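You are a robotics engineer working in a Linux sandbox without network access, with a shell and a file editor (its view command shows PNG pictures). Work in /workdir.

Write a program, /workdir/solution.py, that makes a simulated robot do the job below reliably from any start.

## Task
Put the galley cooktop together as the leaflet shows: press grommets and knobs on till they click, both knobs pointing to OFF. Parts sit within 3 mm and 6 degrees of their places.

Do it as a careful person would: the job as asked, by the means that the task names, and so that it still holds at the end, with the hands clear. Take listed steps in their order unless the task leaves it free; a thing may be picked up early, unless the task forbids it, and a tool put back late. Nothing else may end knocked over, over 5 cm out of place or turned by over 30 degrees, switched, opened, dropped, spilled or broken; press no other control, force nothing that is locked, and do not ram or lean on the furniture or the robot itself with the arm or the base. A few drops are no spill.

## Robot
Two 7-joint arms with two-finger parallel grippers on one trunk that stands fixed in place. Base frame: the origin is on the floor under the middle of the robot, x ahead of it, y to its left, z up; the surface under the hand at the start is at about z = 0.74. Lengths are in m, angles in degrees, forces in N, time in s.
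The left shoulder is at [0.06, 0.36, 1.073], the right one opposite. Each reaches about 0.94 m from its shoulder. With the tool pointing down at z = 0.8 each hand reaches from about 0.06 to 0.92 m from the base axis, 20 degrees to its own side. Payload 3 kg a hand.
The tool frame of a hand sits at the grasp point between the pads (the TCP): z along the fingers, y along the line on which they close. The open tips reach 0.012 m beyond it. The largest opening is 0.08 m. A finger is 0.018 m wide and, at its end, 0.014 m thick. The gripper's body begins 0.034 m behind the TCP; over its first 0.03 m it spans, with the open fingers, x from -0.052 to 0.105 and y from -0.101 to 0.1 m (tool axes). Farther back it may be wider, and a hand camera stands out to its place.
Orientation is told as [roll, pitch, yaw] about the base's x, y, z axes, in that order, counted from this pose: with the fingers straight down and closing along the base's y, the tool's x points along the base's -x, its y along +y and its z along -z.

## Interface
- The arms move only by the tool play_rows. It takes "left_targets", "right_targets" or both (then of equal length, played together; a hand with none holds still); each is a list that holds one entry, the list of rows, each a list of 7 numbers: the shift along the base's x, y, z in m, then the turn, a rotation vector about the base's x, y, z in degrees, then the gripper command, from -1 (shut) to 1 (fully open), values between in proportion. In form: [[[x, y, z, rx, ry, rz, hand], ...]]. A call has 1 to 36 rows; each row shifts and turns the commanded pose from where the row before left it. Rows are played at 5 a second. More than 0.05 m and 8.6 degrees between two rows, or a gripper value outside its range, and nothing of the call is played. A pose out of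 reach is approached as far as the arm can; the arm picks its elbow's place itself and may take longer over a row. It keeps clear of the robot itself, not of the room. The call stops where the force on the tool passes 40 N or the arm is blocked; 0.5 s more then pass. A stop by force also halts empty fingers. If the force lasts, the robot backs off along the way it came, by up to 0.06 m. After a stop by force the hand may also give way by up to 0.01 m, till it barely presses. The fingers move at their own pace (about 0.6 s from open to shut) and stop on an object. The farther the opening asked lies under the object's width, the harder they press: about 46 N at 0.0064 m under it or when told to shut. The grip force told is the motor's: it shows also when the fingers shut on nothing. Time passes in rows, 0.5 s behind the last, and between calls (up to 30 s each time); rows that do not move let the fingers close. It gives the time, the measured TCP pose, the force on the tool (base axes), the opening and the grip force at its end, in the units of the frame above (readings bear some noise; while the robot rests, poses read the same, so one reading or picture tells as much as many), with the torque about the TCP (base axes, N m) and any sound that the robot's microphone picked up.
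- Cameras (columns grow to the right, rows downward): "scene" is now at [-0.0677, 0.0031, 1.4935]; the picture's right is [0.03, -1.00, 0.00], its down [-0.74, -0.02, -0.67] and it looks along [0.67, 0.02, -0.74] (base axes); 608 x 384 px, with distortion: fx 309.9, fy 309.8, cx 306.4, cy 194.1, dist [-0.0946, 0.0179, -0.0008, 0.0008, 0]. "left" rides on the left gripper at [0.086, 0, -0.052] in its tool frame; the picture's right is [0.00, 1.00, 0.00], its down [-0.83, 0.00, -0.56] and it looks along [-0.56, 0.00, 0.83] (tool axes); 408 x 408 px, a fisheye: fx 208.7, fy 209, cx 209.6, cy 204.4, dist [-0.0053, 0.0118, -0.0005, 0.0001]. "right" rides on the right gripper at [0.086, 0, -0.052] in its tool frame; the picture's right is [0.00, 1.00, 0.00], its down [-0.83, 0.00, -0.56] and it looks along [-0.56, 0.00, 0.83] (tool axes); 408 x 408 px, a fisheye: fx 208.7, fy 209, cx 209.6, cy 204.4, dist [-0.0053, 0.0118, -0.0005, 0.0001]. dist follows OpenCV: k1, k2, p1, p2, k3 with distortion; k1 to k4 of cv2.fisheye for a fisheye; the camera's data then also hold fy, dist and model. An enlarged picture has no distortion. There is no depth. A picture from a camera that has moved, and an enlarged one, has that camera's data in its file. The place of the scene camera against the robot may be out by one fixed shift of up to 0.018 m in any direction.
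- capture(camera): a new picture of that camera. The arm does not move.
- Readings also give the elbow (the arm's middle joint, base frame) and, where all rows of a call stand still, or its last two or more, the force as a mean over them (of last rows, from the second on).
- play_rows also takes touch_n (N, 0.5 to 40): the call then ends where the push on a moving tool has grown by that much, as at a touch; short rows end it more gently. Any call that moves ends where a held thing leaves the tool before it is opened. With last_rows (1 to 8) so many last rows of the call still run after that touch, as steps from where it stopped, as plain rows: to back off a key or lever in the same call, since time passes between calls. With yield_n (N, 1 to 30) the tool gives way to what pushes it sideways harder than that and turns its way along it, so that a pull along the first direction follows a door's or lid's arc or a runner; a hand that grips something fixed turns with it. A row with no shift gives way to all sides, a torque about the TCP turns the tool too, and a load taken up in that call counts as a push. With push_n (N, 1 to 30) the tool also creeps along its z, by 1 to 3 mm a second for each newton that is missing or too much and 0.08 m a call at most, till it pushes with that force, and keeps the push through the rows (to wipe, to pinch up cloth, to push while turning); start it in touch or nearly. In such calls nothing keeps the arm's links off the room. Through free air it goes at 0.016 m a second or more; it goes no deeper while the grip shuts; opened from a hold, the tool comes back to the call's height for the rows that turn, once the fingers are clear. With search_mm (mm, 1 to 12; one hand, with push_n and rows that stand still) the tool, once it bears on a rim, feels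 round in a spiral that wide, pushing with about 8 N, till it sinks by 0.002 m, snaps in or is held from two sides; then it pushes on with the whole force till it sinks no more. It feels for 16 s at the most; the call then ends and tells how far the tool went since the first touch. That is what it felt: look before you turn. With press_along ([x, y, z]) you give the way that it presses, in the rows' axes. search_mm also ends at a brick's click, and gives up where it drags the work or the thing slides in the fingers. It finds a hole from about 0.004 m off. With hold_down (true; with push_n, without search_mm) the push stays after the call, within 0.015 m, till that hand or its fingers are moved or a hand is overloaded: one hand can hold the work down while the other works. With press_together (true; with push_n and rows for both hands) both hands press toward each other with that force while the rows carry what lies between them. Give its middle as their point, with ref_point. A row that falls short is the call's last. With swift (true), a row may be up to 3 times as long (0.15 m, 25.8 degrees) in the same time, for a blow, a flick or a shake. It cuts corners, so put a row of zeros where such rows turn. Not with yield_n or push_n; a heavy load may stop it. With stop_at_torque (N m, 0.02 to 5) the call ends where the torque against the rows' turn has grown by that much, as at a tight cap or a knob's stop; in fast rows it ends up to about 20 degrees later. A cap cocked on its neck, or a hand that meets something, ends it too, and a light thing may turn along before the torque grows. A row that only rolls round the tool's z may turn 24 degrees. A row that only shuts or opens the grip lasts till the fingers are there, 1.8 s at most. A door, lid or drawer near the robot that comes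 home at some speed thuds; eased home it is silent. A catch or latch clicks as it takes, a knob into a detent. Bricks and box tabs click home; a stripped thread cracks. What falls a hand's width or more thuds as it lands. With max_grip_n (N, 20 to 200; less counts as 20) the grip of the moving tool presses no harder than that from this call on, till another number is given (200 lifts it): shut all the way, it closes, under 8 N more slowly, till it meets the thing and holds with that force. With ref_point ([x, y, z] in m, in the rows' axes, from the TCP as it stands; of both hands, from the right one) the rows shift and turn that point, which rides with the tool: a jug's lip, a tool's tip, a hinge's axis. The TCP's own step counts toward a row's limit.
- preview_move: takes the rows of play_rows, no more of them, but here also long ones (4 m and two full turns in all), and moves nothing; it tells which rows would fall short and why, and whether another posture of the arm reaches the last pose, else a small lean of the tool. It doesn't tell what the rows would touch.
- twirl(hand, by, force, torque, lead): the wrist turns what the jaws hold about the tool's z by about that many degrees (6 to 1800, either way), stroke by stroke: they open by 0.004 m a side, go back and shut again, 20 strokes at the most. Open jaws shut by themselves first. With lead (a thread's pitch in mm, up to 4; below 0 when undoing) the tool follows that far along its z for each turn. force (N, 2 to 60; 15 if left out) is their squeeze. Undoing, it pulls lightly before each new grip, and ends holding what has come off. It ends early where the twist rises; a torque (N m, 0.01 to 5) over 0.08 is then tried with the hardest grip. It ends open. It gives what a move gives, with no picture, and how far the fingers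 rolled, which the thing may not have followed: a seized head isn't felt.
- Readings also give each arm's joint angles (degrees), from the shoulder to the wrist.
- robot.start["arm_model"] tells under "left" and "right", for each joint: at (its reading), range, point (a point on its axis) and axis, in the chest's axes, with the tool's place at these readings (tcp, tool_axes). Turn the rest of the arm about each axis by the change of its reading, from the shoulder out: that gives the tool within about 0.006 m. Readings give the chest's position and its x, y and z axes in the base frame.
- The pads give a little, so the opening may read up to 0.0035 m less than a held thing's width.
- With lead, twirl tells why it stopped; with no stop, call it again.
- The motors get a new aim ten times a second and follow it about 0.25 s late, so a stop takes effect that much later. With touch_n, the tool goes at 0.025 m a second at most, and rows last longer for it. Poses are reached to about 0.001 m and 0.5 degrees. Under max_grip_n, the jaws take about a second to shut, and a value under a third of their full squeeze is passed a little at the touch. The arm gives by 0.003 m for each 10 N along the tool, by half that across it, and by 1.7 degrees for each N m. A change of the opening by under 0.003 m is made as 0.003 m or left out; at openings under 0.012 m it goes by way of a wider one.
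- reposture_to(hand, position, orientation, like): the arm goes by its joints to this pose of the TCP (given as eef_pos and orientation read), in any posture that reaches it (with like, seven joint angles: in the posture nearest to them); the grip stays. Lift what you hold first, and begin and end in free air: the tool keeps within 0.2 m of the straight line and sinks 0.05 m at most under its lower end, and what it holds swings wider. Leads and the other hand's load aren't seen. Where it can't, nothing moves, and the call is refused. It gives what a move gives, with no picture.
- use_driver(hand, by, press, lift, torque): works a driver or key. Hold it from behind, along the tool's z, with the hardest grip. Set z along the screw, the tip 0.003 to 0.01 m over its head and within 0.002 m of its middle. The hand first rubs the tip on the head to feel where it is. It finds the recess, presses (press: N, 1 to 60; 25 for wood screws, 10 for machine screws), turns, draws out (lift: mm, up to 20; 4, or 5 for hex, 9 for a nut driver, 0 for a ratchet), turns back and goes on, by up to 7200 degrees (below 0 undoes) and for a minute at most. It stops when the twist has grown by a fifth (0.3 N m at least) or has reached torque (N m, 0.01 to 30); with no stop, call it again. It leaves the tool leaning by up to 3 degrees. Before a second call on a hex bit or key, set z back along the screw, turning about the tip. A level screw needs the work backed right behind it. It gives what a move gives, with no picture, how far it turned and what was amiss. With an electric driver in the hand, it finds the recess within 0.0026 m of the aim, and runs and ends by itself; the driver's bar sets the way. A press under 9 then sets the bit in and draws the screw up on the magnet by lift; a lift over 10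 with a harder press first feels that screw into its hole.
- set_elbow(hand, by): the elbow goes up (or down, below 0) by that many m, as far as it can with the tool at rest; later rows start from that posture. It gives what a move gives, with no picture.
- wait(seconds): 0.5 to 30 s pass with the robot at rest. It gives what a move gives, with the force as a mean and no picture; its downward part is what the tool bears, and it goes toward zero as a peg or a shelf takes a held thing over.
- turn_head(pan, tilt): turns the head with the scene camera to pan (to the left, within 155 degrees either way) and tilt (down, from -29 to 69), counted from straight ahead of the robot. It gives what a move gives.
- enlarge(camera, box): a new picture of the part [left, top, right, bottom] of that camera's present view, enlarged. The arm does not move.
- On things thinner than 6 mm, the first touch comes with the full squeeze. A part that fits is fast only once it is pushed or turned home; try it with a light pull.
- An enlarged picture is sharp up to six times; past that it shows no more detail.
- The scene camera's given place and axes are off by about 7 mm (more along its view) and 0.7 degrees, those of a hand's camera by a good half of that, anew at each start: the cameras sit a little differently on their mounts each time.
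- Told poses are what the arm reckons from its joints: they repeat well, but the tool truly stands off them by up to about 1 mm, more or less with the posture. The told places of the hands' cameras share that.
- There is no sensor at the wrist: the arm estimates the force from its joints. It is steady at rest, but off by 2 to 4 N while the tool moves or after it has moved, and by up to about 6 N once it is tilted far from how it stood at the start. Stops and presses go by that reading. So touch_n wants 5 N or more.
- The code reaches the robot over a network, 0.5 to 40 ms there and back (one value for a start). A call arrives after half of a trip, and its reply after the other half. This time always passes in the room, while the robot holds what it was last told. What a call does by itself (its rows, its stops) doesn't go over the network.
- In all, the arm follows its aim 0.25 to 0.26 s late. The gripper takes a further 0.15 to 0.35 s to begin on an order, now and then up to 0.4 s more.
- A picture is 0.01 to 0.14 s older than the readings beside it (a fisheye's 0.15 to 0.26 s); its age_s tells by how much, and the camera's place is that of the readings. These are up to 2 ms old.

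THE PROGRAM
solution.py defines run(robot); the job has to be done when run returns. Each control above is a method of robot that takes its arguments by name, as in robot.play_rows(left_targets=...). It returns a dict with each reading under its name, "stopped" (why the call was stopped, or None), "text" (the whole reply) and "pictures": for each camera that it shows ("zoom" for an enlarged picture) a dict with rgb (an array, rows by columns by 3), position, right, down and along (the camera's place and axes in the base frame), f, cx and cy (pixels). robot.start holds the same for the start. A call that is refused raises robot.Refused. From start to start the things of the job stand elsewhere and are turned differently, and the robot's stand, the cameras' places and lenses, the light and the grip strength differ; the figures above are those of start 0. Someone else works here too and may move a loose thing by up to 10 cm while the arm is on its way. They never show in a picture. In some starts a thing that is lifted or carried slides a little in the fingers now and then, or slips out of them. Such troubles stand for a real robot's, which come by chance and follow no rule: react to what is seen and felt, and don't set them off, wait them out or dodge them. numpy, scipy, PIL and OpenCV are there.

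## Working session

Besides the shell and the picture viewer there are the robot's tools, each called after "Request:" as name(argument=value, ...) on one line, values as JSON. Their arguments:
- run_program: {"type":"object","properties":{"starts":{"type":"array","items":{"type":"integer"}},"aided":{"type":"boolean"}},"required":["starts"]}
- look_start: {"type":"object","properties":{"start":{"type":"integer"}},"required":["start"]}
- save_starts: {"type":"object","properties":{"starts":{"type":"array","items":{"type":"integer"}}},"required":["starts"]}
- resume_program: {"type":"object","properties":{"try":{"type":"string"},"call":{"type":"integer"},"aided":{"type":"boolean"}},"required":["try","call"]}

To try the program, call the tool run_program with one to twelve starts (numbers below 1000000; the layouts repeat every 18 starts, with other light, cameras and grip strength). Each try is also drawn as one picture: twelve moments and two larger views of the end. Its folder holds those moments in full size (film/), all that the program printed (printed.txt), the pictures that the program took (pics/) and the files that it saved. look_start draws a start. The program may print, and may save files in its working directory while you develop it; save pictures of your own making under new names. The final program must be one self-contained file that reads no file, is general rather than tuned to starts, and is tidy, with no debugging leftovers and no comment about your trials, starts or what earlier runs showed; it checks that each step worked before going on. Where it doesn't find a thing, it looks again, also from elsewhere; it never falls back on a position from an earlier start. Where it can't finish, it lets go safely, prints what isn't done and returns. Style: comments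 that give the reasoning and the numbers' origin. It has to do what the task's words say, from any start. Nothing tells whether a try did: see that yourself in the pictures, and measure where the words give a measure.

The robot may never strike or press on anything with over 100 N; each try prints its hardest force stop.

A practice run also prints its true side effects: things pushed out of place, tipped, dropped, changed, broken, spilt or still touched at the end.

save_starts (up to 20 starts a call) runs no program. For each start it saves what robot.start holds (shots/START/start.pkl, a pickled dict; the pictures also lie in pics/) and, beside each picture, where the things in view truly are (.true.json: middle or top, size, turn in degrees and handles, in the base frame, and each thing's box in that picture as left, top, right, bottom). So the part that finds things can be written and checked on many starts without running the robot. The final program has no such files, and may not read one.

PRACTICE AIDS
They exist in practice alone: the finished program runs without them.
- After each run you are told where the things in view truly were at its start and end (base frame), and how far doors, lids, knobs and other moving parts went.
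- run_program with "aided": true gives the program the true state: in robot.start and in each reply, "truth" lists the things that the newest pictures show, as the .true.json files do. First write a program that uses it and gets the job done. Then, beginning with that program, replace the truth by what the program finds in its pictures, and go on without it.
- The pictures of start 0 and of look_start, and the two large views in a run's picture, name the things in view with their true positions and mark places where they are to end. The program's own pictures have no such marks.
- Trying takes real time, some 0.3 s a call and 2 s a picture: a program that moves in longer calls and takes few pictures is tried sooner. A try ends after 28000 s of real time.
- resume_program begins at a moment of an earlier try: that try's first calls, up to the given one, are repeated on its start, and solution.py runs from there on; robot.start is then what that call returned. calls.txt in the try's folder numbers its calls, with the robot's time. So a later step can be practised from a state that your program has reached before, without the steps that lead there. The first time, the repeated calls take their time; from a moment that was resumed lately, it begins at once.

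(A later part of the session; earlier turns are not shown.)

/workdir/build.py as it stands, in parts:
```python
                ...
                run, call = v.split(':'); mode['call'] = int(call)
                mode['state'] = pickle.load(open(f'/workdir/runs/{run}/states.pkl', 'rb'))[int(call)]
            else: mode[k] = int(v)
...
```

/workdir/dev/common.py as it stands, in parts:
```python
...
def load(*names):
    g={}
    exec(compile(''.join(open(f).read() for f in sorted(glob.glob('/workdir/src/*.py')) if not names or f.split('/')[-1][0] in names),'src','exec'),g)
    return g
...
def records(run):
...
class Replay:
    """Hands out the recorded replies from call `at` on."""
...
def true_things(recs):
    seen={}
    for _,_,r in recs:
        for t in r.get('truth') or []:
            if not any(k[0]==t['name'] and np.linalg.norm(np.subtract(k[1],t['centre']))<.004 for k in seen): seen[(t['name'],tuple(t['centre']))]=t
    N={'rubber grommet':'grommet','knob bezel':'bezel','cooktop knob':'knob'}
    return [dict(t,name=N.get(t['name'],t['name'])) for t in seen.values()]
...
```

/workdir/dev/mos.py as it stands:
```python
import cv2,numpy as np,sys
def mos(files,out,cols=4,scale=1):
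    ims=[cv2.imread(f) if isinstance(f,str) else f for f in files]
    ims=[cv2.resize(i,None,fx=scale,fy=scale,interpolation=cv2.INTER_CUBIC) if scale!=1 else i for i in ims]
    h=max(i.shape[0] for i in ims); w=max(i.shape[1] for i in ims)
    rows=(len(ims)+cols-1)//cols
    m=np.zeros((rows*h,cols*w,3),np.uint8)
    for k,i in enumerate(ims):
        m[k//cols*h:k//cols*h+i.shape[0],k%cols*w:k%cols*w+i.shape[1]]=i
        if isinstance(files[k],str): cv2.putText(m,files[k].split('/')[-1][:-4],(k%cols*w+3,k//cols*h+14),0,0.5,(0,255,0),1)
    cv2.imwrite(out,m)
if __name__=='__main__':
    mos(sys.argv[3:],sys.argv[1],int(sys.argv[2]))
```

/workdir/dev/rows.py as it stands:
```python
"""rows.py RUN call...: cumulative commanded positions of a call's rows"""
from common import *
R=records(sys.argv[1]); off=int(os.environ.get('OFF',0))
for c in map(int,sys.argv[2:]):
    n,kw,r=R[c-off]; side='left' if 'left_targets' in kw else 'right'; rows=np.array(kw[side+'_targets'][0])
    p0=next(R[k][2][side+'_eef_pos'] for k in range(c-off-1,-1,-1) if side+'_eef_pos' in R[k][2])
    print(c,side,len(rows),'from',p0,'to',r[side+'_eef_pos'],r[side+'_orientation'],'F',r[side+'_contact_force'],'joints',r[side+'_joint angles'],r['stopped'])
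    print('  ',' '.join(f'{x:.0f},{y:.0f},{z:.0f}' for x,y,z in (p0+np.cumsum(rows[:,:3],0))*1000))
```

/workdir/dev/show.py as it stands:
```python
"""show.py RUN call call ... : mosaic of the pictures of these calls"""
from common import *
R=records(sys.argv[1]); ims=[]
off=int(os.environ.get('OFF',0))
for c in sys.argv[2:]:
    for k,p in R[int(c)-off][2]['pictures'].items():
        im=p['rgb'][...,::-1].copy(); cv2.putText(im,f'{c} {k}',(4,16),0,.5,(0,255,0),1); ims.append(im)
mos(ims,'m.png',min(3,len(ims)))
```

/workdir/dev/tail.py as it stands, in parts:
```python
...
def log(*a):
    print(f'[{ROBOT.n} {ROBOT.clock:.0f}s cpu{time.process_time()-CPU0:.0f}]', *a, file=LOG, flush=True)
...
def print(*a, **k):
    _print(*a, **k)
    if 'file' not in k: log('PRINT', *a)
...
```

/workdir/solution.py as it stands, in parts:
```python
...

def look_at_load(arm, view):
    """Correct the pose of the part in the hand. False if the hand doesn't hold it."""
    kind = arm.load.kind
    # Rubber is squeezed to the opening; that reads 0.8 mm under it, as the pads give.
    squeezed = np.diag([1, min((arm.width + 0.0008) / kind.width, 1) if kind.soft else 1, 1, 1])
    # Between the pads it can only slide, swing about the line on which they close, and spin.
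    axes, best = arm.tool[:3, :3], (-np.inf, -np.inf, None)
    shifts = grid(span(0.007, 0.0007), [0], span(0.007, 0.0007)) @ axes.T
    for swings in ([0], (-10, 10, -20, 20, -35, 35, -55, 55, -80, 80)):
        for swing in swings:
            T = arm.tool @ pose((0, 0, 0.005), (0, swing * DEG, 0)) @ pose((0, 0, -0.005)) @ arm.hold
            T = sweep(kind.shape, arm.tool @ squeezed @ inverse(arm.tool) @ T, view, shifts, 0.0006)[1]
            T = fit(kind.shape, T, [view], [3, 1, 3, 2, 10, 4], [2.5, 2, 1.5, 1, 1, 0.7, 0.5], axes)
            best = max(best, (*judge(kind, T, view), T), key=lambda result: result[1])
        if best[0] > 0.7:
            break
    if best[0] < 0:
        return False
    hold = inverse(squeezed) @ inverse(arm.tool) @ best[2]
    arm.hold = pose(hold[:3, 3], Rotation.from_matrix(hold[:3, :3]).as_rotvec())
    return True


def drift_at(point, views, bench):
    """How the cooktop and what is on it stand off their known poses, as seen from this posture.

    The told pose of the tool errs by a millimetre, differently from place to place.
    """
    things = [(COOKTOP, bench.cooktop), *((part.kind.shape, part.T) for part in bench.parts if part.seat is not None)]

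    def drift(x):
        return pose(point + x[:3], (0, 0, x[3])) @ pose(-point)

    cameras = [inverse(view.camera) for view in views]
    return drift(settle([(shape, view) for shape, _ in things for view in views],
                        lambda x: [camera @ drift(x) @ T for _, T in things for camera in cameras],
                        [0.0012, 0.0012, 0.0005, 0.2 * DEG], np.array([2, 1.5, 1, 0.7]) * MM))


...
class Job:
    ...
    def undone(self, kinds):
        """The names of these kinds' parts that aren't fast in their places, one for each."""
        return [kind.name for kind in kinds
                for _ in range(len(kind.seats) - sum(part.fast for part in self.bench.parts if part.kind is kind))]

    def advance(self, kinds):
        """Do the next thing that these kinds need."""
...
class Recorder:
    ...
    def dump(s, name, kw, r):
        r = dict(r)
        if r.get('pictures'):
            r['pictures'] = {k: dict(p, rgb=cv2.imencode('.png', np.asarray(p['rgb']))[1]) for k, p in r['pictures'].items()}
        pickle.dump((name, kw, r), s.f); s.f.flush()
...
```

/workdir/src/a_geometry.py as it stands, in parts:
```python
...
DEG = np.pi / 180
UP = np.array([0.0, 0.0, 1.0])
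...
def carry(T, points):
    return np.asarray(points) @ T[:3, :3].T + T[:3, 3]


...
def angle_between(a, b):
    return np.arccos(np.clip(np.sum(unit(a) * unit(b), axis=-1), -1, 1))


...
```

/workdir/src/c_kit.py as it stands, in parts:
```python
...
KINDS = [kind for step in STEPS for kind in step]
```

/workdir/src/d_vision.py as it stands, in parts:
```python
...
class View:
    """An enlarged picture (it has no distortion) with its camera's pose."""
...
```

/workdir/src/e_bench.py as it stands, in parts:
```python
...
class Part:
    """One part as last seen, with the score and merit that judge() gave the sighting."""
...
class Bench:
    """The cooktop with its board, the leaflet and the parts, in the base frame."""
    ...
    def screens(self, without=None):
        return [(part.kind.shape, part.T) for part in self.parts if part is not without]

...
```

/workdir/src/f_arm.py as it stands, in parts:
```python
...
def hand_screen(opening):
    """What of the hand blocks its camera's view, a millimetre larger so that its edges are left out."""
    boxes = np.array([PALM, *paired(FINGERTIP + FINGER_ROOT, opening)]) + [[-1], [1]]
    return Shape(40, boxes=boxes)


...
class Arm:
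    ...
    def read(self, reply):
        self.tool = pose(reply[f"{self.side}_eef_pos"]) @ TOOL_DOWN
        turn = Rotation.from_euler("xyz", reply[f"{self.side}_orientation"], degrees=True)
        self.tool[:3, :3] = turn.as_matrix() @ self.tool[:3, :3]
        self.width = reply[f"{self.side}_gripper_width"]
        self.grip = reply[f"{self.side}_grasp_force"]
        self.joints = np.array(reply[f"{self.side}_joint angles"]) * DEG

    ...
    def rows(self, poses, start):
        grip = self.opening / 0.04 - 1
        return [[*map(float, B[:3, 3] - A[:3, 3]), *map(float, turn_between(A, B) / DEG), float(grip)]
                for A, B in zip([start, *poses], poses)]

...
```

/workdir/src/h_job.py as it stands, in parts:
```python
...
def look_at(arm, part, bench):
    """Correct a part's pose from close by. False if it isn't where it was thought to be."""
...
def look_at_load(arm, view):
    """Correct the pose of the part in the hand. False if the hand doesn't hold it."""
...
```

```bash
cd /workdir/dev; python rows.py 014_start36 228 | cut -c1-600; python - <<'EOF'
from common import *
R=records('014_start36')
print([i for i in range(228,282) if R[i][0]=='enlarge'])
for i in (235,236,276): print([t for t in R[i][2]['truth'] if t['name']=='pan support'])
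EOF
python show.py 014_start36 234 236 239 269 276 278
```

```text
228 left 20 from [0.7042, 0.2743, 0.7995] to [0.6948, 0.1618, 0.8856] [0.0, 0.2, -124.9] F [0.4, -1.0, -1.0] joints [2.9, 33.9, 16.3, 100.2, -12.4, 47.6, -99.9] stopped in row 12 (left hand): the held thing left the tool; the commanded pose is now the measured one
   704,274,830 704,274,860 704,274,860 704,261,860 704,247,860 703,234,860 702,221,860 701,207,860 700,194,860 698,180,868 696,167,883 694,153,890 691,140,890 688,126,890 685,113,890 682,99,880 678,86,870 674,73,870 670,62,871 670,62,871
[232, 233, 234, 235, 236, 237, 238, 240, 242, 244, 246, 248, 250, 252, 254, 256, 258, 261, 263, 265, 269, 276, 278]
[{'name': 'pan support', 'centre': [0.537, 0.349, 0.772], 'size': [0.122, 0.122, 0.047], 'yaw': -70.0, 'tilt': 0, 'foot_top_z': [0.749, 0.796]}, {'name': 'pan support', 'centre': [0.692, 0.165, 0.795], 'size': [0.122, 0.122, 0.047], 'yaw': -19.0, 'tilt': 25, 'foot_top_z': [0.748, 0.842]}]
[{'name': 'pan support', 'centre': [0.537, 0.349, 0.772], 'size': [0.122, 0.122, 0.047], 'yaw': -70.0, 'tilt': 0, 'foot_top_z': [0.749, 0.796]}, {'name': 'pan support', 'centre': [0.692, 0.165, 0.795], 'size': [0.122, 0.122, 0.047], 'yaw': -19.0, 'tilt': 25, 'foot_top_z': [0.748, 0.842]}]
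[{'name': 'pan support', 'centre': [0.643, 0.06, 0.844], 'size': [0.122, 0.122, 0.047], 'yaw': -180.0, 'tilt': 2, 'foot_top_z': [0.818, 0.871]}, {'name': 'pan support', 'centre': [0.69, 0.156, 0.795], 'size': [0.122, 0.122, 0.047], 'yaw': -14.0, 'tilt': 25, 'foot_top_z': [0.748, 0.842]}]
```

View /workdir/dev/m.png

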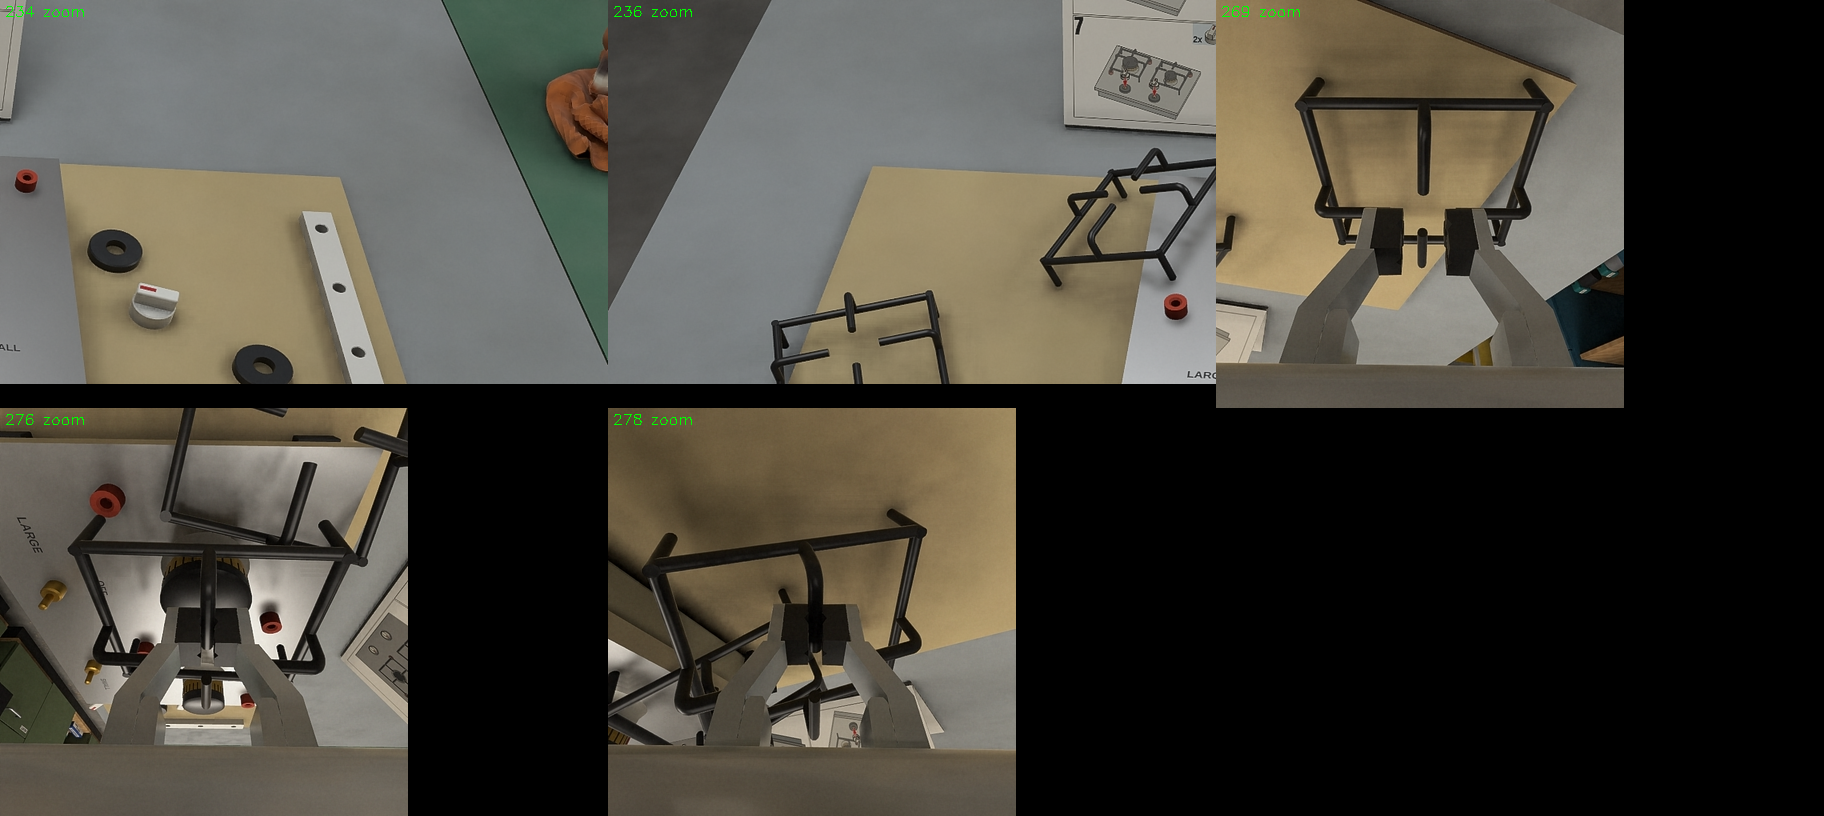

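```bash
cd /workdir && dev/L 014_start45 328 346; echo ...; dev/L 014_start45 384 401; echo; dev/L 014_start37 20 32; echo; dev/L 014_start41 330 360; cd dev; python rows.py 014_start45 394 395 | cut -c1-500
```

```text
[328 421s] load True score 1.06 w 0.0425 shift [-0.1,-0.2,0.2] turn [0,-0.1,1.5]
[329 421s] drift [0,0,0.4] -0.37
[331 424s] lowered True off [0.2,-0.5,-0.3]
[334 427s] look True score 1.48 bezel mid[574.4,189.3,801] tilt0 moved [0,-0.8,-0.3]
[334 427s] offset 0.8 mm 0.0 deg
[336 427s] plan knob mid[493.2,-201,759] tilt22 left cost 0.4 seat 0 grasp [493.9,-200.7,761.3] rpy[-4,-12,10] place [573.9,188.5,820.7] rpy[0,10,-105]
[338 432s] look True score 0.88 knob mid[494.7,-199.4,759] tilt23 moved [1.5,1.6,-0.1]
[340 432s] plan knob mid[494.7,-199.4,759] tilt23 left cost 0.1 seat 0 grasp [495.4,-199.3,761.3] rpy[-1,-13,6] place [573.9,188.5,820.7] rpy[0,10,-105]
[343 437s] gripped 0.0341 47.1 off [0.7,-0.3,-0.6]
[345 442s] load True score 0.09 w 0.0338 shift [3.3,0.3,-1.5] turn [1.2,-6.9,6.2]
[345 442s] PRINT Looking round again: there is no place for the knob as it is held.
[345 442s] PRINT Setting it down where it is: there is no place for the knob as it is held.
 missing ['knob']
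...
[384 535s] by hand 
 missing ['knob']
[386 535s] plan knob mid[521.9,-88.4,763] tilt4 left cost 0.5 seat 0 grasp [521.8,-88.4,765] rpy[2,3,-146] place [574.3,190,820.8] rpy[0,0,30]
[388 541s] look True score 0.86 knob mid[522.8,-89,762.1] tilt0 moved [0.8,-0.5,-1]
[390 541s] plan knob mid[522.8,-89,762.1] tilt0 left cost 0.0 seat 0 grasp [522.7,-89,764.1] rpy[0,0,-147] place [574.3,190,820.8] rpy[0,0,30]
[393 546s] gripped 0.0329 47.1 off [0,-0.3,0.3]
[396 554s] load True score 0.53 w 0.0329 shift [-0.2,1.6,-0.3] turn [0.4,1.3,1.2]
[397 554s] drift [0,-1.2,0.3] -0.39
[398 556s] ! {} None snap 
[400 574s] lowered False off [1.9,-2.6,22.6]

[20 55s] calibrated right mount [-0.5,-5.6,9.2] [0,0.2,-0.1] cooktop [410.4,129.5,796.6] [0,0,-0.3]
[22 55s] plan grommet mid[437.6,-308,749.5] tilt77 right cost 5.3 seat None grasp [428.9,-312.3,759.4] rpy[15,3,12] place [344.3,119.8,813.6] rpy[0,-10,60]
[24 60s] look True score 1.28 grommet mid[438.6,-309.2,748.2] tilt77 moved [1,-1.2,-1.3]
[24 60s] plan grommet mid[438.6,-309.2,748.2] tilt77 None
[24 60s] plan grommet mid[438.6,-309.2,748.2] tilt77 None
[24 60s] PRINT Looking round again: there is no way to take the grommet.
 missing ['bezel']

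[332 445s] gripped 0.0329 39.6 off [0.1,0.3,-0.3]
[334 448s] load True score 1.18 w 0.0329 shift [-0.2,0.7,-0.6] turn [0.4,-0.2,0.2]
[335 448s] drift [0.8,1.9,-0.7] -0.11
[338 454s] ! {'push_n': 10,'search_mm': 4,'press_along': [0,0,-1]} it sank and bears again,or is held from two sides 
[338 454s] lowered True off [0.4,-0.6,2.5]
[341 456s] look True score 1.13 knob mid[525,21.8,821.5] tilt0 moved [-0.1,-0.5,2.9]
[341 456s] offset 3.0 mm 2.0 deg
[341 456s] press knob mid[524.4,20.4,819.2] tilt0
[344 462s] ! {'push_n': 30,'press_along': [0,0,-1]} None snap 
[347 463s] plan knob mid[472.1,-257.4,763] tilt3 right cost 0.3 seat 0 grasp [472,-257.3,765] rpy[-3,-1,56] place [524.2,140.4,821.2] rpy[0,0,60]
[349 466s] look True score 0.26 knob mid[472.5,-257.1,762.9] tilt1 moved [0.5,0.3,-0.1]
[351 466s] plan knob mid[472.5,-257.1,762.9] tilt1 right cost -0.6 seat 0 grasp [472.5,-257.1,764.9] rpy[-1,0,54] place [524.2,140.4,821.2] rpy[0,0,60]
[354 471s] gripped 0.0334 39.8 off [0.6,0.2,-0.1]
[356 474s] load True score 0.53 w 0.0334 shift [0,0.4,-0.6] turn [1,-0.7,3]
[357 474s] drift [0.5,0.5,0] -0.18
[359 478s] lowered True off [-0.1,0.3,3.1]
394 left 31 from [0.5227, -0.0893, 0.7644] to [0.5756, 0.1822, 0.8482] [-0.7, 0.1, 29.2] F [1.8, -20.0, 1.5] joints [28.5, 20.6, -9.2, 128.6, 7.3, 30.8, 42.9] None
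   523,-89,794 523,-89,824 523,-89,824 527,-79,824 532,-68,824 536,-57,824 540,-46,824 544,-36,824 548,-25,824 551,-14,824 555,-3,824 558,8,826 560,18,832 563,29,839 565,40,844 567,51,844 569,61,844 571,72,844 572,83,844 573,93,844 574,104,844 575,115,841 576,125,836 576,135,836 576,146,841 576,156,844 576,166,844 575,177,844 575,187,845 575,190,846 575,190,846
395 left 2 from [0.5756, 0.1822, 0.8482] to [0.5742, 0.1895, 0.8485] [-0.1, -0.2, 29.9] F [2.4, -20.1, 6.0] joints [31.1, 20.4, -12.2, 129.2, 8.1, 31.0, 42.5] None
   575,190,846 575,190,846
```

```bash
cd /workdir/dev; cat > searches.py <<'EOF'
from common import *
import re
for run in sys.argv[1:]:
    R=records(run); log=open(f'/workdir/runs/{run}/log.txt').read().split('\n'); 
    for i,(n,kw,r) in enumerate(R):
        if n=='play_rows' and 'search_mm' in kw:
            s='left' if 'left_targets' in kw else 'right'; P=lambda k:np.array(R[k][2][s+'_eef_pos'])*1000
            kind=[re.search(r'plan (.*?) mid',l).group(1) for l in log if ' plan ' in l and int(l[1:].split()[0])<i][-1]
            low=[l for l in log if l.startswith(f'[{i} ') and 'lowered' in l][0].split('lowered')[1]
            m=re.search(r'first touch: (.*)',r['text'])
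            print(run[-2:],i,kind[:12].ljust(12),s[0],'pitch',round(R[i-1][2][s+'_orientation'][1]),'feel went',(P(i-1)-P(i-2)).round(1),'F',R[i-1][2][s+'_contact_force'],'search',(P(i)-P(i-1)).round(1),f"{r['clock']-R[i-1][2]['clock']:.0f}s",low,str(r['stopped']).split(': ')[-1][:18])
EOF
python searches.py 013_start20 014_start{39,41,48,53}; cd ..; grep -h "drift\| load " runs/014_start{39,41,53,45}/log.txt | head -0
```

```text
20 113 grommet      r pitch 0 feel went [ 0.1  0.3 -4.9] F [-1.3, 0.7, -0.1] search [-0.9  0.1 -7.6] 6s  True off [-0.6, 0.6, -1.2] it sank and bears 
20 372 knob         l pitch 8 feel went [ 0.9  0.5 -7.7] F [-0.2, 1.6, -0.8] search [-0.1  1.4 -7.2] 16s  True off [0.5, 1.9, -1.3] it sank and bears 
39 148 grommet      r pitch 0 feel went [ 1.2 -0.1 -3.3] F [-1.3, 0.2, 0.7] search [-1.3 -0.4 -8.6] 2s  True off [-0.6, -0.6, -1.6] the force on the t
39 243 pan support  l pitch 0 feel went [-0.1 -1.1 -6.3] F [0.8, 0.1, -1.3] search [-0.7  1.3 -7.9] 6s  True off [-0.5, 0.5, -0.5] it sank and bears 
41 101 grommet      r pitch 0 feel went [ 0.1  1.  -4.9] F [-0.7, -1.2, -0.1] search [-0.4 -0.3 -7.3] 2s  True off [0.2, -0.0, -1.3] it sank and bears 
41 123 grommet      r pitch 0 feel went [ 0.   0.1 -5.7] F [-0.7, -0.8, 0.1] search [ 0.5  0.5 -7.5] 4s  True off [0.6, 0.4, -1.5] it sank and bears 
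41 170 grommet      l pitch 0 feel went [ 0.3 -0.6 -5.5] F [0.1, 0.2, -0.1] search [-2.   1.3 -8.8] 18s  True off [-1.8, 0.5, -3.1] None
41 214 large burner r pitch 10 feel went [-0.2  1.2 -5.4] F [-0.5, -1.4, -3.3] search [-0.8 -1.3 -5.5] 5s  True off [-0.6, -0.7, -0.0] it sank and bears 
41 338 knob         r pitch 20 feel went [-0.3  0.6 -3.5] F [-0.9, -0.9, -1.4] search [ 0.  -0.3 -7.2] 3s  True off [0.4, -0.6, 2.5] it sank and bears 
48 77 grommet      r pitch 0 feel went [ 0.3  1.2 -5. ] F [0.2, 1.3, 1.7] search [-1.2 -0.8 -5.4] 6s  True off [-0.9, -0.3, 0.7] it sank and bears 
53 149 grommet      l pitch 0 feel went [ 0.2  0.  -5.2] F [1.2, -0.4, -1.0] search [-1.5 -1.1 -6. ] 4s  True off [-1.1, -1.0, -0.8] the force on the t
53 209 small burner r pitch 0 feel went [ 0.6  1.  -5.5] F [1.1, -0.6, -1.2] search [-0.8 -0.4 -6.9] 5s  True off [-0.8, 0.0, -0.0] it sank and bears 
```

```bash
cd /workdir/dev; cat > cmd.py <<'EOF'
from common import *
np.set_printoptions(suppress=True,precision=1,linewidth=200)
R=records(sys.argv[1]); cmd={s:np.array(R[0][2][s+'_eef_pos']) for s in('left','right')}
for i,(n,kw,r) in enumerate(R):
    if n!='play_rows': continue
    s='left' if 'left_targets' in kw else 'right'; rows=np.array(kw[s+'_targets'][0]); m=np.array(r[s+'_eef_pos'])
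    cmd[s]=cmd[s]+rows[:,:3].sum(0)
    if int(sys.argv[2])<=i<=int(sys.argv[3]): print(i,s[0],len(rows),'moved',rows[:,:3].sum(0)*1000,'meas-cmd',(m-cmd[s])*1000,[k for k in kw if 'targets' not in k],str(r['stopped']).split('; ')[-1][:150] if r['stopped'] else '')
    if r['stopped'] or 'push_n' in kw: cmd[s]=m.copy()
EOF
python cmd.py 013_start20 30 75; python cmd.py 013_start20 124 170
```

```text
31 r 10 moved [ -35.7 -360.1  -64.6] meas-cmd [-0.3 -0.1 -0.8] [] 
35 r 2 moved [  2.1   0.4 -10.3] meas-cmd [-0.4 -0.1 -0.3] [] 
36 r 6 moved [  0.1  -0.  -20.5] meas-cmd [ 0.4  0.4 -0.8] ['touch_n'] 
37 r 2 moved [0. 0. 0.] meas-cmd [ 0.5  0.4 -0.8] [] the commanded pose is now the measured one
38 r 14 moved [ 30.2 403.3  62.1] meas-cmd [-0.3 -0.1 -0.2] [] 
41 r 2 moved [  0.7  -0.6 -10.3] meas-cmd [-0.3  0.3  0.2] [] 
42 r 4 moved [  0.1  -0.3 -13.4] meas-cmd [ 0.1 -0.1  1.6] ['touch_n'] the commanded pose now lies on the row's line, as far along as the tool got
43 r 2 moved [0. 0. 0.] meas-cmd [ 0.   0.  -0.1] [] 
44 r 3 moved [-0.1 -0.1 30. ] meas-cmd [-0.5  0.1 -0.2] [] 
46 r 2 moved [ 0.4  0.7 -5.2] meas-cmd [-0.5 -0.3 -0.1] [] 
47 r 5 moved [ -0.1   0.4 -19.1] meas-cmd [-0.1 -0.   4.3] ['touch_n'] the commanded pose now lies on the row's line, as far along as the tool got
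48 r 10 moved [0. 0. 0.] meas-cmd [ 0.3  0.7 -1.2] ['push_n', 'press_along'] 
49 r 3 moved [-0.3 -0.7 31.2] meas-cmd [ -0.2  -0.7 -12.8] [] 
58 r 15 moved [  95.  -313.2  -36.8] meas-cmd [ -1.  -1. -13.] [] 
62 r 2 moved [ 1.7  0.8 -9.5] meas-cmd [ -0.1  -1.  -12.8] [] 
63 r 6 moved [ -0.9   0.  -20.2] meas-cmd [  0.2  -0.8 -12.6] ['touch_n'] 
64 r 2 moved [0. 0. 0.] meas-cmd [  0.2  -0.8 -12.4] [] 
65 r 11 moved [ 18.3 198.   62. ] meas-cmd [ -0.1  -0.7 -12.3] [] 
68 r 2 moved [  0.1   0.4 -11.2] meas-cmd [  0.1  -1.2 -12.7] [] 
69 r 4 moved [ -0.2   0.5 -12.6] meas-cmd [ 0.1 -0.5 -9.9] ['touch_n'] the commanded pose now lies on the row's line, as far along as the tool got
70 r 2 moved [0. 0. 0.] meas-cmd [ 0.  -0.5  0. ] [] 
71 r 3 moved [-0.1 -0.  30. ] meas-cmd [ 0.2 -0.6  0.3] [] 
73 r 2 moved [ 0.1 -0.9 -7.5] meas-cmd [ 0.2 -0.4  0.6] [] 
74 r 5 moved [ -0.1  -0.2 -19.3] meas-cmd [ 0.6 -0.4  4.9] ['touch_n'] the commanded pose now lies on the row's line, as far along as the tool got
75 r 10 moved [0. 0. 0.] meas-cmd [ 0.   0.8 -1.1] ['push_n', 'press_along'] 
124 r 11 moved [  85.5 -381.8  -31.5] meas-cmd [ -0.4  -0.6 -16.1] [] 
128 r 2 moved [  0.2  -0.  -10. ] meas-cmd [ -0.5  -0.5 -16.7] [] 
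129 r 5 moved [  0.1  -0.1 -19.4] meas-cmd [ -0.5  -0.6 -16.3] ['touch_n'] 
130 r 2 moved [0. 0. 0.] meas-cmd [ -0.5  -0.5 -16.2] [] 
131 r 11 moved [-28.5 160.4  73.1] meas-cmd [ -0.9  -0.3 -16.6] [] 
134 r 2 moved [  0.7  -0.7 -10.6] meas-cmd [ -1.   -0.3 -16.8] [] 
135 r 4 moved [  0.1  -0.  -13.8] meas-cmd [ -0.4   0.1 -14.9] ['touch_n'] 
136 r 2 moved [0. 0. 0.] meas-cmd [ -0.6   0.2 -16.2] [] 
137 r 3 moved [-0.1 -0.1 30. ] meas-cmd [ -1.1  -0.1 -16.3] [] 
141 r 15 moved [ 138.4 -325.9  -49.1] meas-cmd [ -1.1   0.1 -15.9] [] 
145 r 2 moved [  1.4  -0.2 -10.5] meas-cmd [ -1.7  -0.4 -15.8] [] 
146 r 6 moved [  0.6   0.6 -20.1] meas-cmd [ -1.2   0.6 -16.3] ['touch_n'] 
147 r 2 moved [0. 0. 0.] meas-cmd [ -1.1   0.3 -16.1] [] 
148 r 16 moved [-140.4  490.4   73.1] meas-cmd [ -1.5   0.3 -16.1] [] 
151 r 2 moved [  0.4   0.7 -10.7] meas-cmd [ -1.4  -0.1 -16.4] [] 
152 r 4 moved [ -0.1   0.4 -13.7] meas-cmd [ -0.9   0.2 -14.8] ['touch_n'] 
153 r 2 moved [0. 0. 0.] meas-cmd [ -1.2   0.1 -16.3] [] 
154 r 3 moved [ 0.1  0.  30. ] meas-cmd [ -1.1  -0.1 -16. ] [] 
158 r 11 moved [ 138.  -377.8  -53.4] meas-cmd [ -1.4   0.1 -16.7] [] 
162 r 2 moved [ 1.7  0.5 -9.9] meas-cmd [ -1.2   0.  -15.8] [] 
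163 r 6 moved [ -0.3   0.  -20.8] meas-cmd [ -1.3   0.1 -16.6] ['touch_n'] 
164 r 2 moved [0. 0. 0.] meas-cmd [ -1.2  -0.1 -15.9] [] 
165 r 14 moved [-139.5  375.6   85.2] meas-cmd [ -1.1  -0.2 -15.8] [] 
168 r 2 moved [ -0.1   1.  -11.5] meas-cmd [ -0.8  -0.1 -16.2] [] 
169 r 3 moved [ -0.3  -0.1 -10.5] meas-cmd [ -0.2   0.1 -13.9] ['touch_n'] 
170 r 2 moved [0. 0. 0.] meas-cmd [ -0.8  -0.1 -16.2] [] 
```

```bash
cd /workdir/dev; cat > harvest.py <<'EOF'
"""harvest.py RUN...: replays each advance() of a run with its own solution.py and stores the close looks as cases"""
from common import *
from multiprocessing import Pool
NAMES={'rubber grommet':'grommet','knob bezel':'bezel','cooktop knob':'knob'}
def one(run):
    g={}; exec(compile(open(f'/workdir/runs/{run}/solution.py').read(),'sol','exec'),g); g['log']=lambda *a:None; g['_print']=lambda *a,**k:None
    R=records(run); S=pickle.load(open(f'/workdir/runs/{run}/states.pkl','rb')); K=g['KINDS']; cases=[]; off=g['MODE'].get('call',0)
    def snap(what,job,arm,part,calls,**more):
        pics=[dict(R[c][2]['pictures']['zoom']) for c in calls]
        for p in pics: p['rgb']=cv2.imencode('.png',p['rgb'])[1]
        b=job.bench
        return dict(what=what,run=run,call=calls[0]+off,pics=pics,truth=[dict(t,name=NAMES.get(t['name'],t['name'])) for c in calls for t in R[c][2].get('truth') or []],side=arm.side,tool=arm.tool,mount=arm.mount,width=arm.width,
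            cooktop=b.cooktop,leaflet=b.leaflet,parts=[(K.index(p.kind),p.T,p.seat) for p in b.parts],index=b.parts.index(part),hold=arm.hold,**more)
    la,ll,dr=g['look_at'],g['look_at_load'],g['drift_at']; J=[None]
    def la2(arm,part,*a,**k):
        c=snap('look',J[0],arm,part,[rb.n+1]); cases.append(c); r=la(arm,part,*a,**k); c['result']=(r,part.T); return r
    def ll2(arm,view,*a,**k):
        c=snap('load',J[0],arm,arm.load,[rb.n]); cases.append(c); r=ll(arm,view,*a,**k); c['result']=(r,arm.hold); return r
    def dr2(point,views,bench,*a,**k):
        arm=[a for a in J[0].arms if a.load is not None][0]; c=snap('drift',J[0],arm,arm.load,[rb.n-1,rb.n],point=point); cases.append(c); r=dr(point,views,bench,*a,**k); c['result']=r; return r
    g.update(look_at=la2,look_at_load=ll2,drift_at=dr2)
    for call,st in S.items():
        rb=g['ROBOT']=Replay(R,call-off); J[0]=job=g['restore'](rb,pickle.loads(st))
        kinds=next(k for k in g['STEPS'] if job.undone(k))
        try: job.advance(kinds)
        except g['Trouble']: pass
        except (AssertionError,IndexError) as e: print(run,call,'diverged',e)
    pickle.dump(cases,open(f'cases/{run}.pkl','wb')); return run,len(cases)
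os.makedirs('cases',exist_ok=True)
for r in Pool(2).imap(one,sys.argv[1:]): print(r)
EOF
export OMP_NUM_THREADS=1; time python harvest.py 013_start20 014_start{36,39,41,44,45,48,53}
```

```text
('013_start20', 61)
('014_start36', 60)
('014_start39', 63)
('014_start41', 71)
('014_start44', 13)
('014_start45', 101)
('014_start48', 12)
('014_start53', 60)
real	7m23.600s
user	9m11.148s
sys	0m7.914s
```

```bash
cd /workdir/dev; cat > cases.py <<'EOF'
from common import *
g=load(); globals().update(g)
np.set_printoptions(suppress=True,precision=1,linewidth=200)
def all_cases(pat='*'): return [c for f in sorted(glob.glob(f'/workdir/dev/cases/{pat}.pkl')) for c in pickle.load(open(f,'rb'))]
def kind_of(c): return KINDS[c['parts'][c['index']][0]]
class FakeArm:
    def __init__(s,c,bench):
        s.c,s.tool,s.width,s.mount,s.hold,s.side=c,c['tool'],c['width'],c['mount'],c['hold'],c['side']; s.load=bench.parts[c['index']] if c['what']!='look' else None; s.k=0
    def view(s,point=None,radius=None,screens=()):
        p=s.c['pics'][s.k]; s.k+=1; s.last=View(dict(p,rgb=cv2.imdecode(p['rgb'],1)),s.mount,[(hand_screen(s.width),s.tool),*screens]); return s.last
def setup(c):
    b=Bench(); b.cooktop,b.leaflet=c['cooktop'],c['leaflet']
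    for k,T,seat in c['parts']: p=Part(KINDS[k],T); p.seat=seat; b.parts.append(p)
    return FakeArm(c,b),b.parts[c['index']],b
def truth_of(c,T):
    k=kind_of(c); m=carry(T,k.shape.middle); ts=[t for t in c['truth'] if t['name']==k.name]
    return min(ts,key=lambda t:np.linalg.norm(m-t['centre'])) if ts else None
def errors(c,T):
    k=kind_of(c); t=truth_of(c,T)
    if t is None: return None
    e=(carry(T,k.shape.middle)-t['centre'])*1000; tilt=angle_between(T[:3,2],UP)/DEG-t['tilt']
    yaw=np.arctan2(T[1,0],T[0,0])/DEG-90-t['yaw']; per=360/k.symmetry; yaw=0 if k.round else (yaw+per/2)%per-per/2
    return c['tool'][:3,:3].T@e,tilt,yaw
def rerun(c):
    arm,part,b=setup(c)
    if c['what']=='look': ok=look_at(arm,part,b); T=part.T
    else: ok=look_at_load(arm,arm.view(None,None,b.screens(part))); T=arm.tool@arm.hold
    return ok,T,arm.last
if __name__=='__main__':
    C=all_cases()
    for run in dict.fromkeys(c['run'] for c in C):
        for side in ('left','right'):
            out=f'{run} {side[0]}'
            for what in ('look','load'):
                E=[errors(c,c['result'][1] if what=='look' else c['tool']@c['result'][1]) for c in C if c['run']==run and c['side']==side and c['what']==what and c['result'][0] and abs(c['tool'][2,2])>.95]
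                E=np.array([e[0] for e in E if e is not None and np.linalg.norm(e[0])<10])
                if len(E): out+=f'   {what} n={len(E)} mean {E.mean(0)} sd {E.std(0)}'
            print(out)
    for k in KINDS:
        for what in ('look','load'):
            E=[errors(c,c['result'][1] if what=='look' else c['tool']@c['result'][1]) for c in C if kind_of(c) is k and c['what']==what and c['result'][0] and abs(c['tool'][2,2])>.95]
            E=np.array([[*e[0],e[1],e[2]] for e in E if e is not None and np.linalg.norm(e[0])<10]); print(k.name.ljust(20),what,len(E),'mean',E.mean(0),'sd',E.std(0))
EOF
python cases.py
```

```text
013_start20 l   look n=6 mean [ 2.3  0.4 -0.3] sd [0.7 0.6 0.5]   load n=3 mean [0.7 0.4 1.4] sd [0.5 0.6 0.2]
013_start20 r   look n=21 mean [-0.2 -0.2 -0.5] sd [0.9 0.7 0.4]   load n=10 mean [ 0.4  0.2 -0.2] sd [0.5 0.6 0.4]
014_start36 l   look n=7 mean [ 1.4 -0.9  0.1] sd [0.5 0.6 0.4]   load n=4 mean [-0.1 -1.1  2. ] sd [0.2 0.3 0.3]
014_start36 r   look n=15 mean [-0.1  0.5 -1.1] sd [0.5 0.7 0.6]   load n=6 mean [ 0.1  0.3 -0.9] sd [0.3 0.8 0.5]
014_start39 l   look n=9 mean [ 1.3 -0.   0.1] sd [1.1 0.4 0.3]   load n=4 mean [0.4 0.3 0.5] sd [0.4 0.5 0.5]
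014_start39 r   look n=19 mean [ 0.1  0.7 -0. ] sd [0.5 0.4 0.4]   load n=10 mean [-0.1  0.8  0.3] sd [0.8 0.3 0.5]
014_start41 l   look n=6 mean [ 2.5  0.1 -0.5] sd [1.4 0.8 0.6]   load n=3 mean [0.8 0.4 1.1] sd [0.4 0.5 0.4]
014_start41 r   look n=20 mean [-0.6  0.5 -0.9] sd [1.2 0.9 0.8]   load n=14 mean [ 0.5  0.9 -0.8] sd [1.2 1.3 0.5]
014_start44 l
014_start44 r   look n=1 mean [-0.4 -0.  -0.2] sd [0. 0. 0.]
014_start45 l   look n=22 mean [ 0.3  0.7 -0.2] sd [0.8 0.8 0.5]   load n=25 mean [ 0.1  0.6 -0.1] sd [0.9 0.9 0.8]
014_start45 r   look n=14 mean [ 0.2 -0.5 -0.1] sd [1.  0.8 0.3]   load n=8 mean [-0.2 -0.7 -0.1] sd [0.8 1.  0.6]
014_start48 l
014_start48 r   look n=6 mean [ 0.5  0.9 -0.2] sd [0.8 0.8 0.3]   load n=3 mean [-0.1  0.2  0.4] sd [0.2 1.1 0.2]
014_start53 l   look n=15 mean [ 0.8  0.1 -0.6] sd [0.9 1.1 0.4]   load n=7 mean [-0.1 -0.7  0.5] sd [0.7 0.8 1. ]
014_start53 r   look n=11 mean [ 0.4 -1.  -0.3] sd [1.1 0.8 0.4]   load n=7 mean [-0.6 -0.9 -0.2] sd [0.6 0.9 0.3]
grommet              look 56 mean [ 0.2  0.3 -0.5 -0.   0. ] sd [0.9 1.  0.6 0.1 0. ]
grommet              load 28 mean [-0.   0.4  0.   0.2  0. ] sd [0.7 1.  0.6 0.3 0. ]
large burner crown   look 10 mean [-0.4  0.5 -0.1  0.1  0. ] sd [0.7 0.8 0.7 0.2 0. ]
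large burner crown   load 6 mean [ 0.5  0.8 -0.   0.3  0. ] sd [0.7 1.1 0.6 0.1 0. ]
small burner crown   look 10 mean [-0.   0.3  0.   0.1  0. ] sd [1.  0.8 0.5 0.2 0. ]
small burner crown   load 6 mean [ 0.4  1.1 -0.3  0.2  0. ] sd [1.4 1.  0.5 0.3 0. ]
large burner disc    look 14 mean [-0.3 -0.3 -1.  -0.   0. ] sd [0.8 1.1 0.5 0.2 0. ]
large burner disc    load 8 mean [-0.1 -0.5 -0.6  0.3  0. ] sd [0.8 0.8 0.5 0.3 0. ]
small burner disc    look 13 mean [-0.1  0.1 -0.9  0.   0. ] sd [0.8 1.  0.4 0.  0. ]
small burner disc    load 6 mean [ 0.1  0.  -0.9  0.4  0. ] sd [0.4 0.3 0.6 0.1 0. ]
pan support          look 29 mean [ 2.  -0.1 -0.1  0.2  0.1] sd [1.  0.8 0.5 0.3 0.2]
pan support          load 14 mean [ 0.4 -0.2  1.5  0.   0.1] sd [0.6 0.8 0.5 0.4 0.3]
bezel                look 20 mean [ 0.1  0.2 -0.2  0.   0. ] sd [0.9 0.9 0.3 0.1 0. ]
bezel                load 14 mean [-0.  -0.2 -0.2  0.2  0. ] sd [0.8 0.9 0.3 0.2 0. ]
knob                 look 20 mean [ 0.   0.3 -0.4  0.5 -0.6] sd [1.1 0.8 0.5 0.9 2.6]
knob                 load 22 mean [ 0.   0.4 -0.2  0.9 -0.9] sd [1.  1.2 0.8 1.9 2.4]
```

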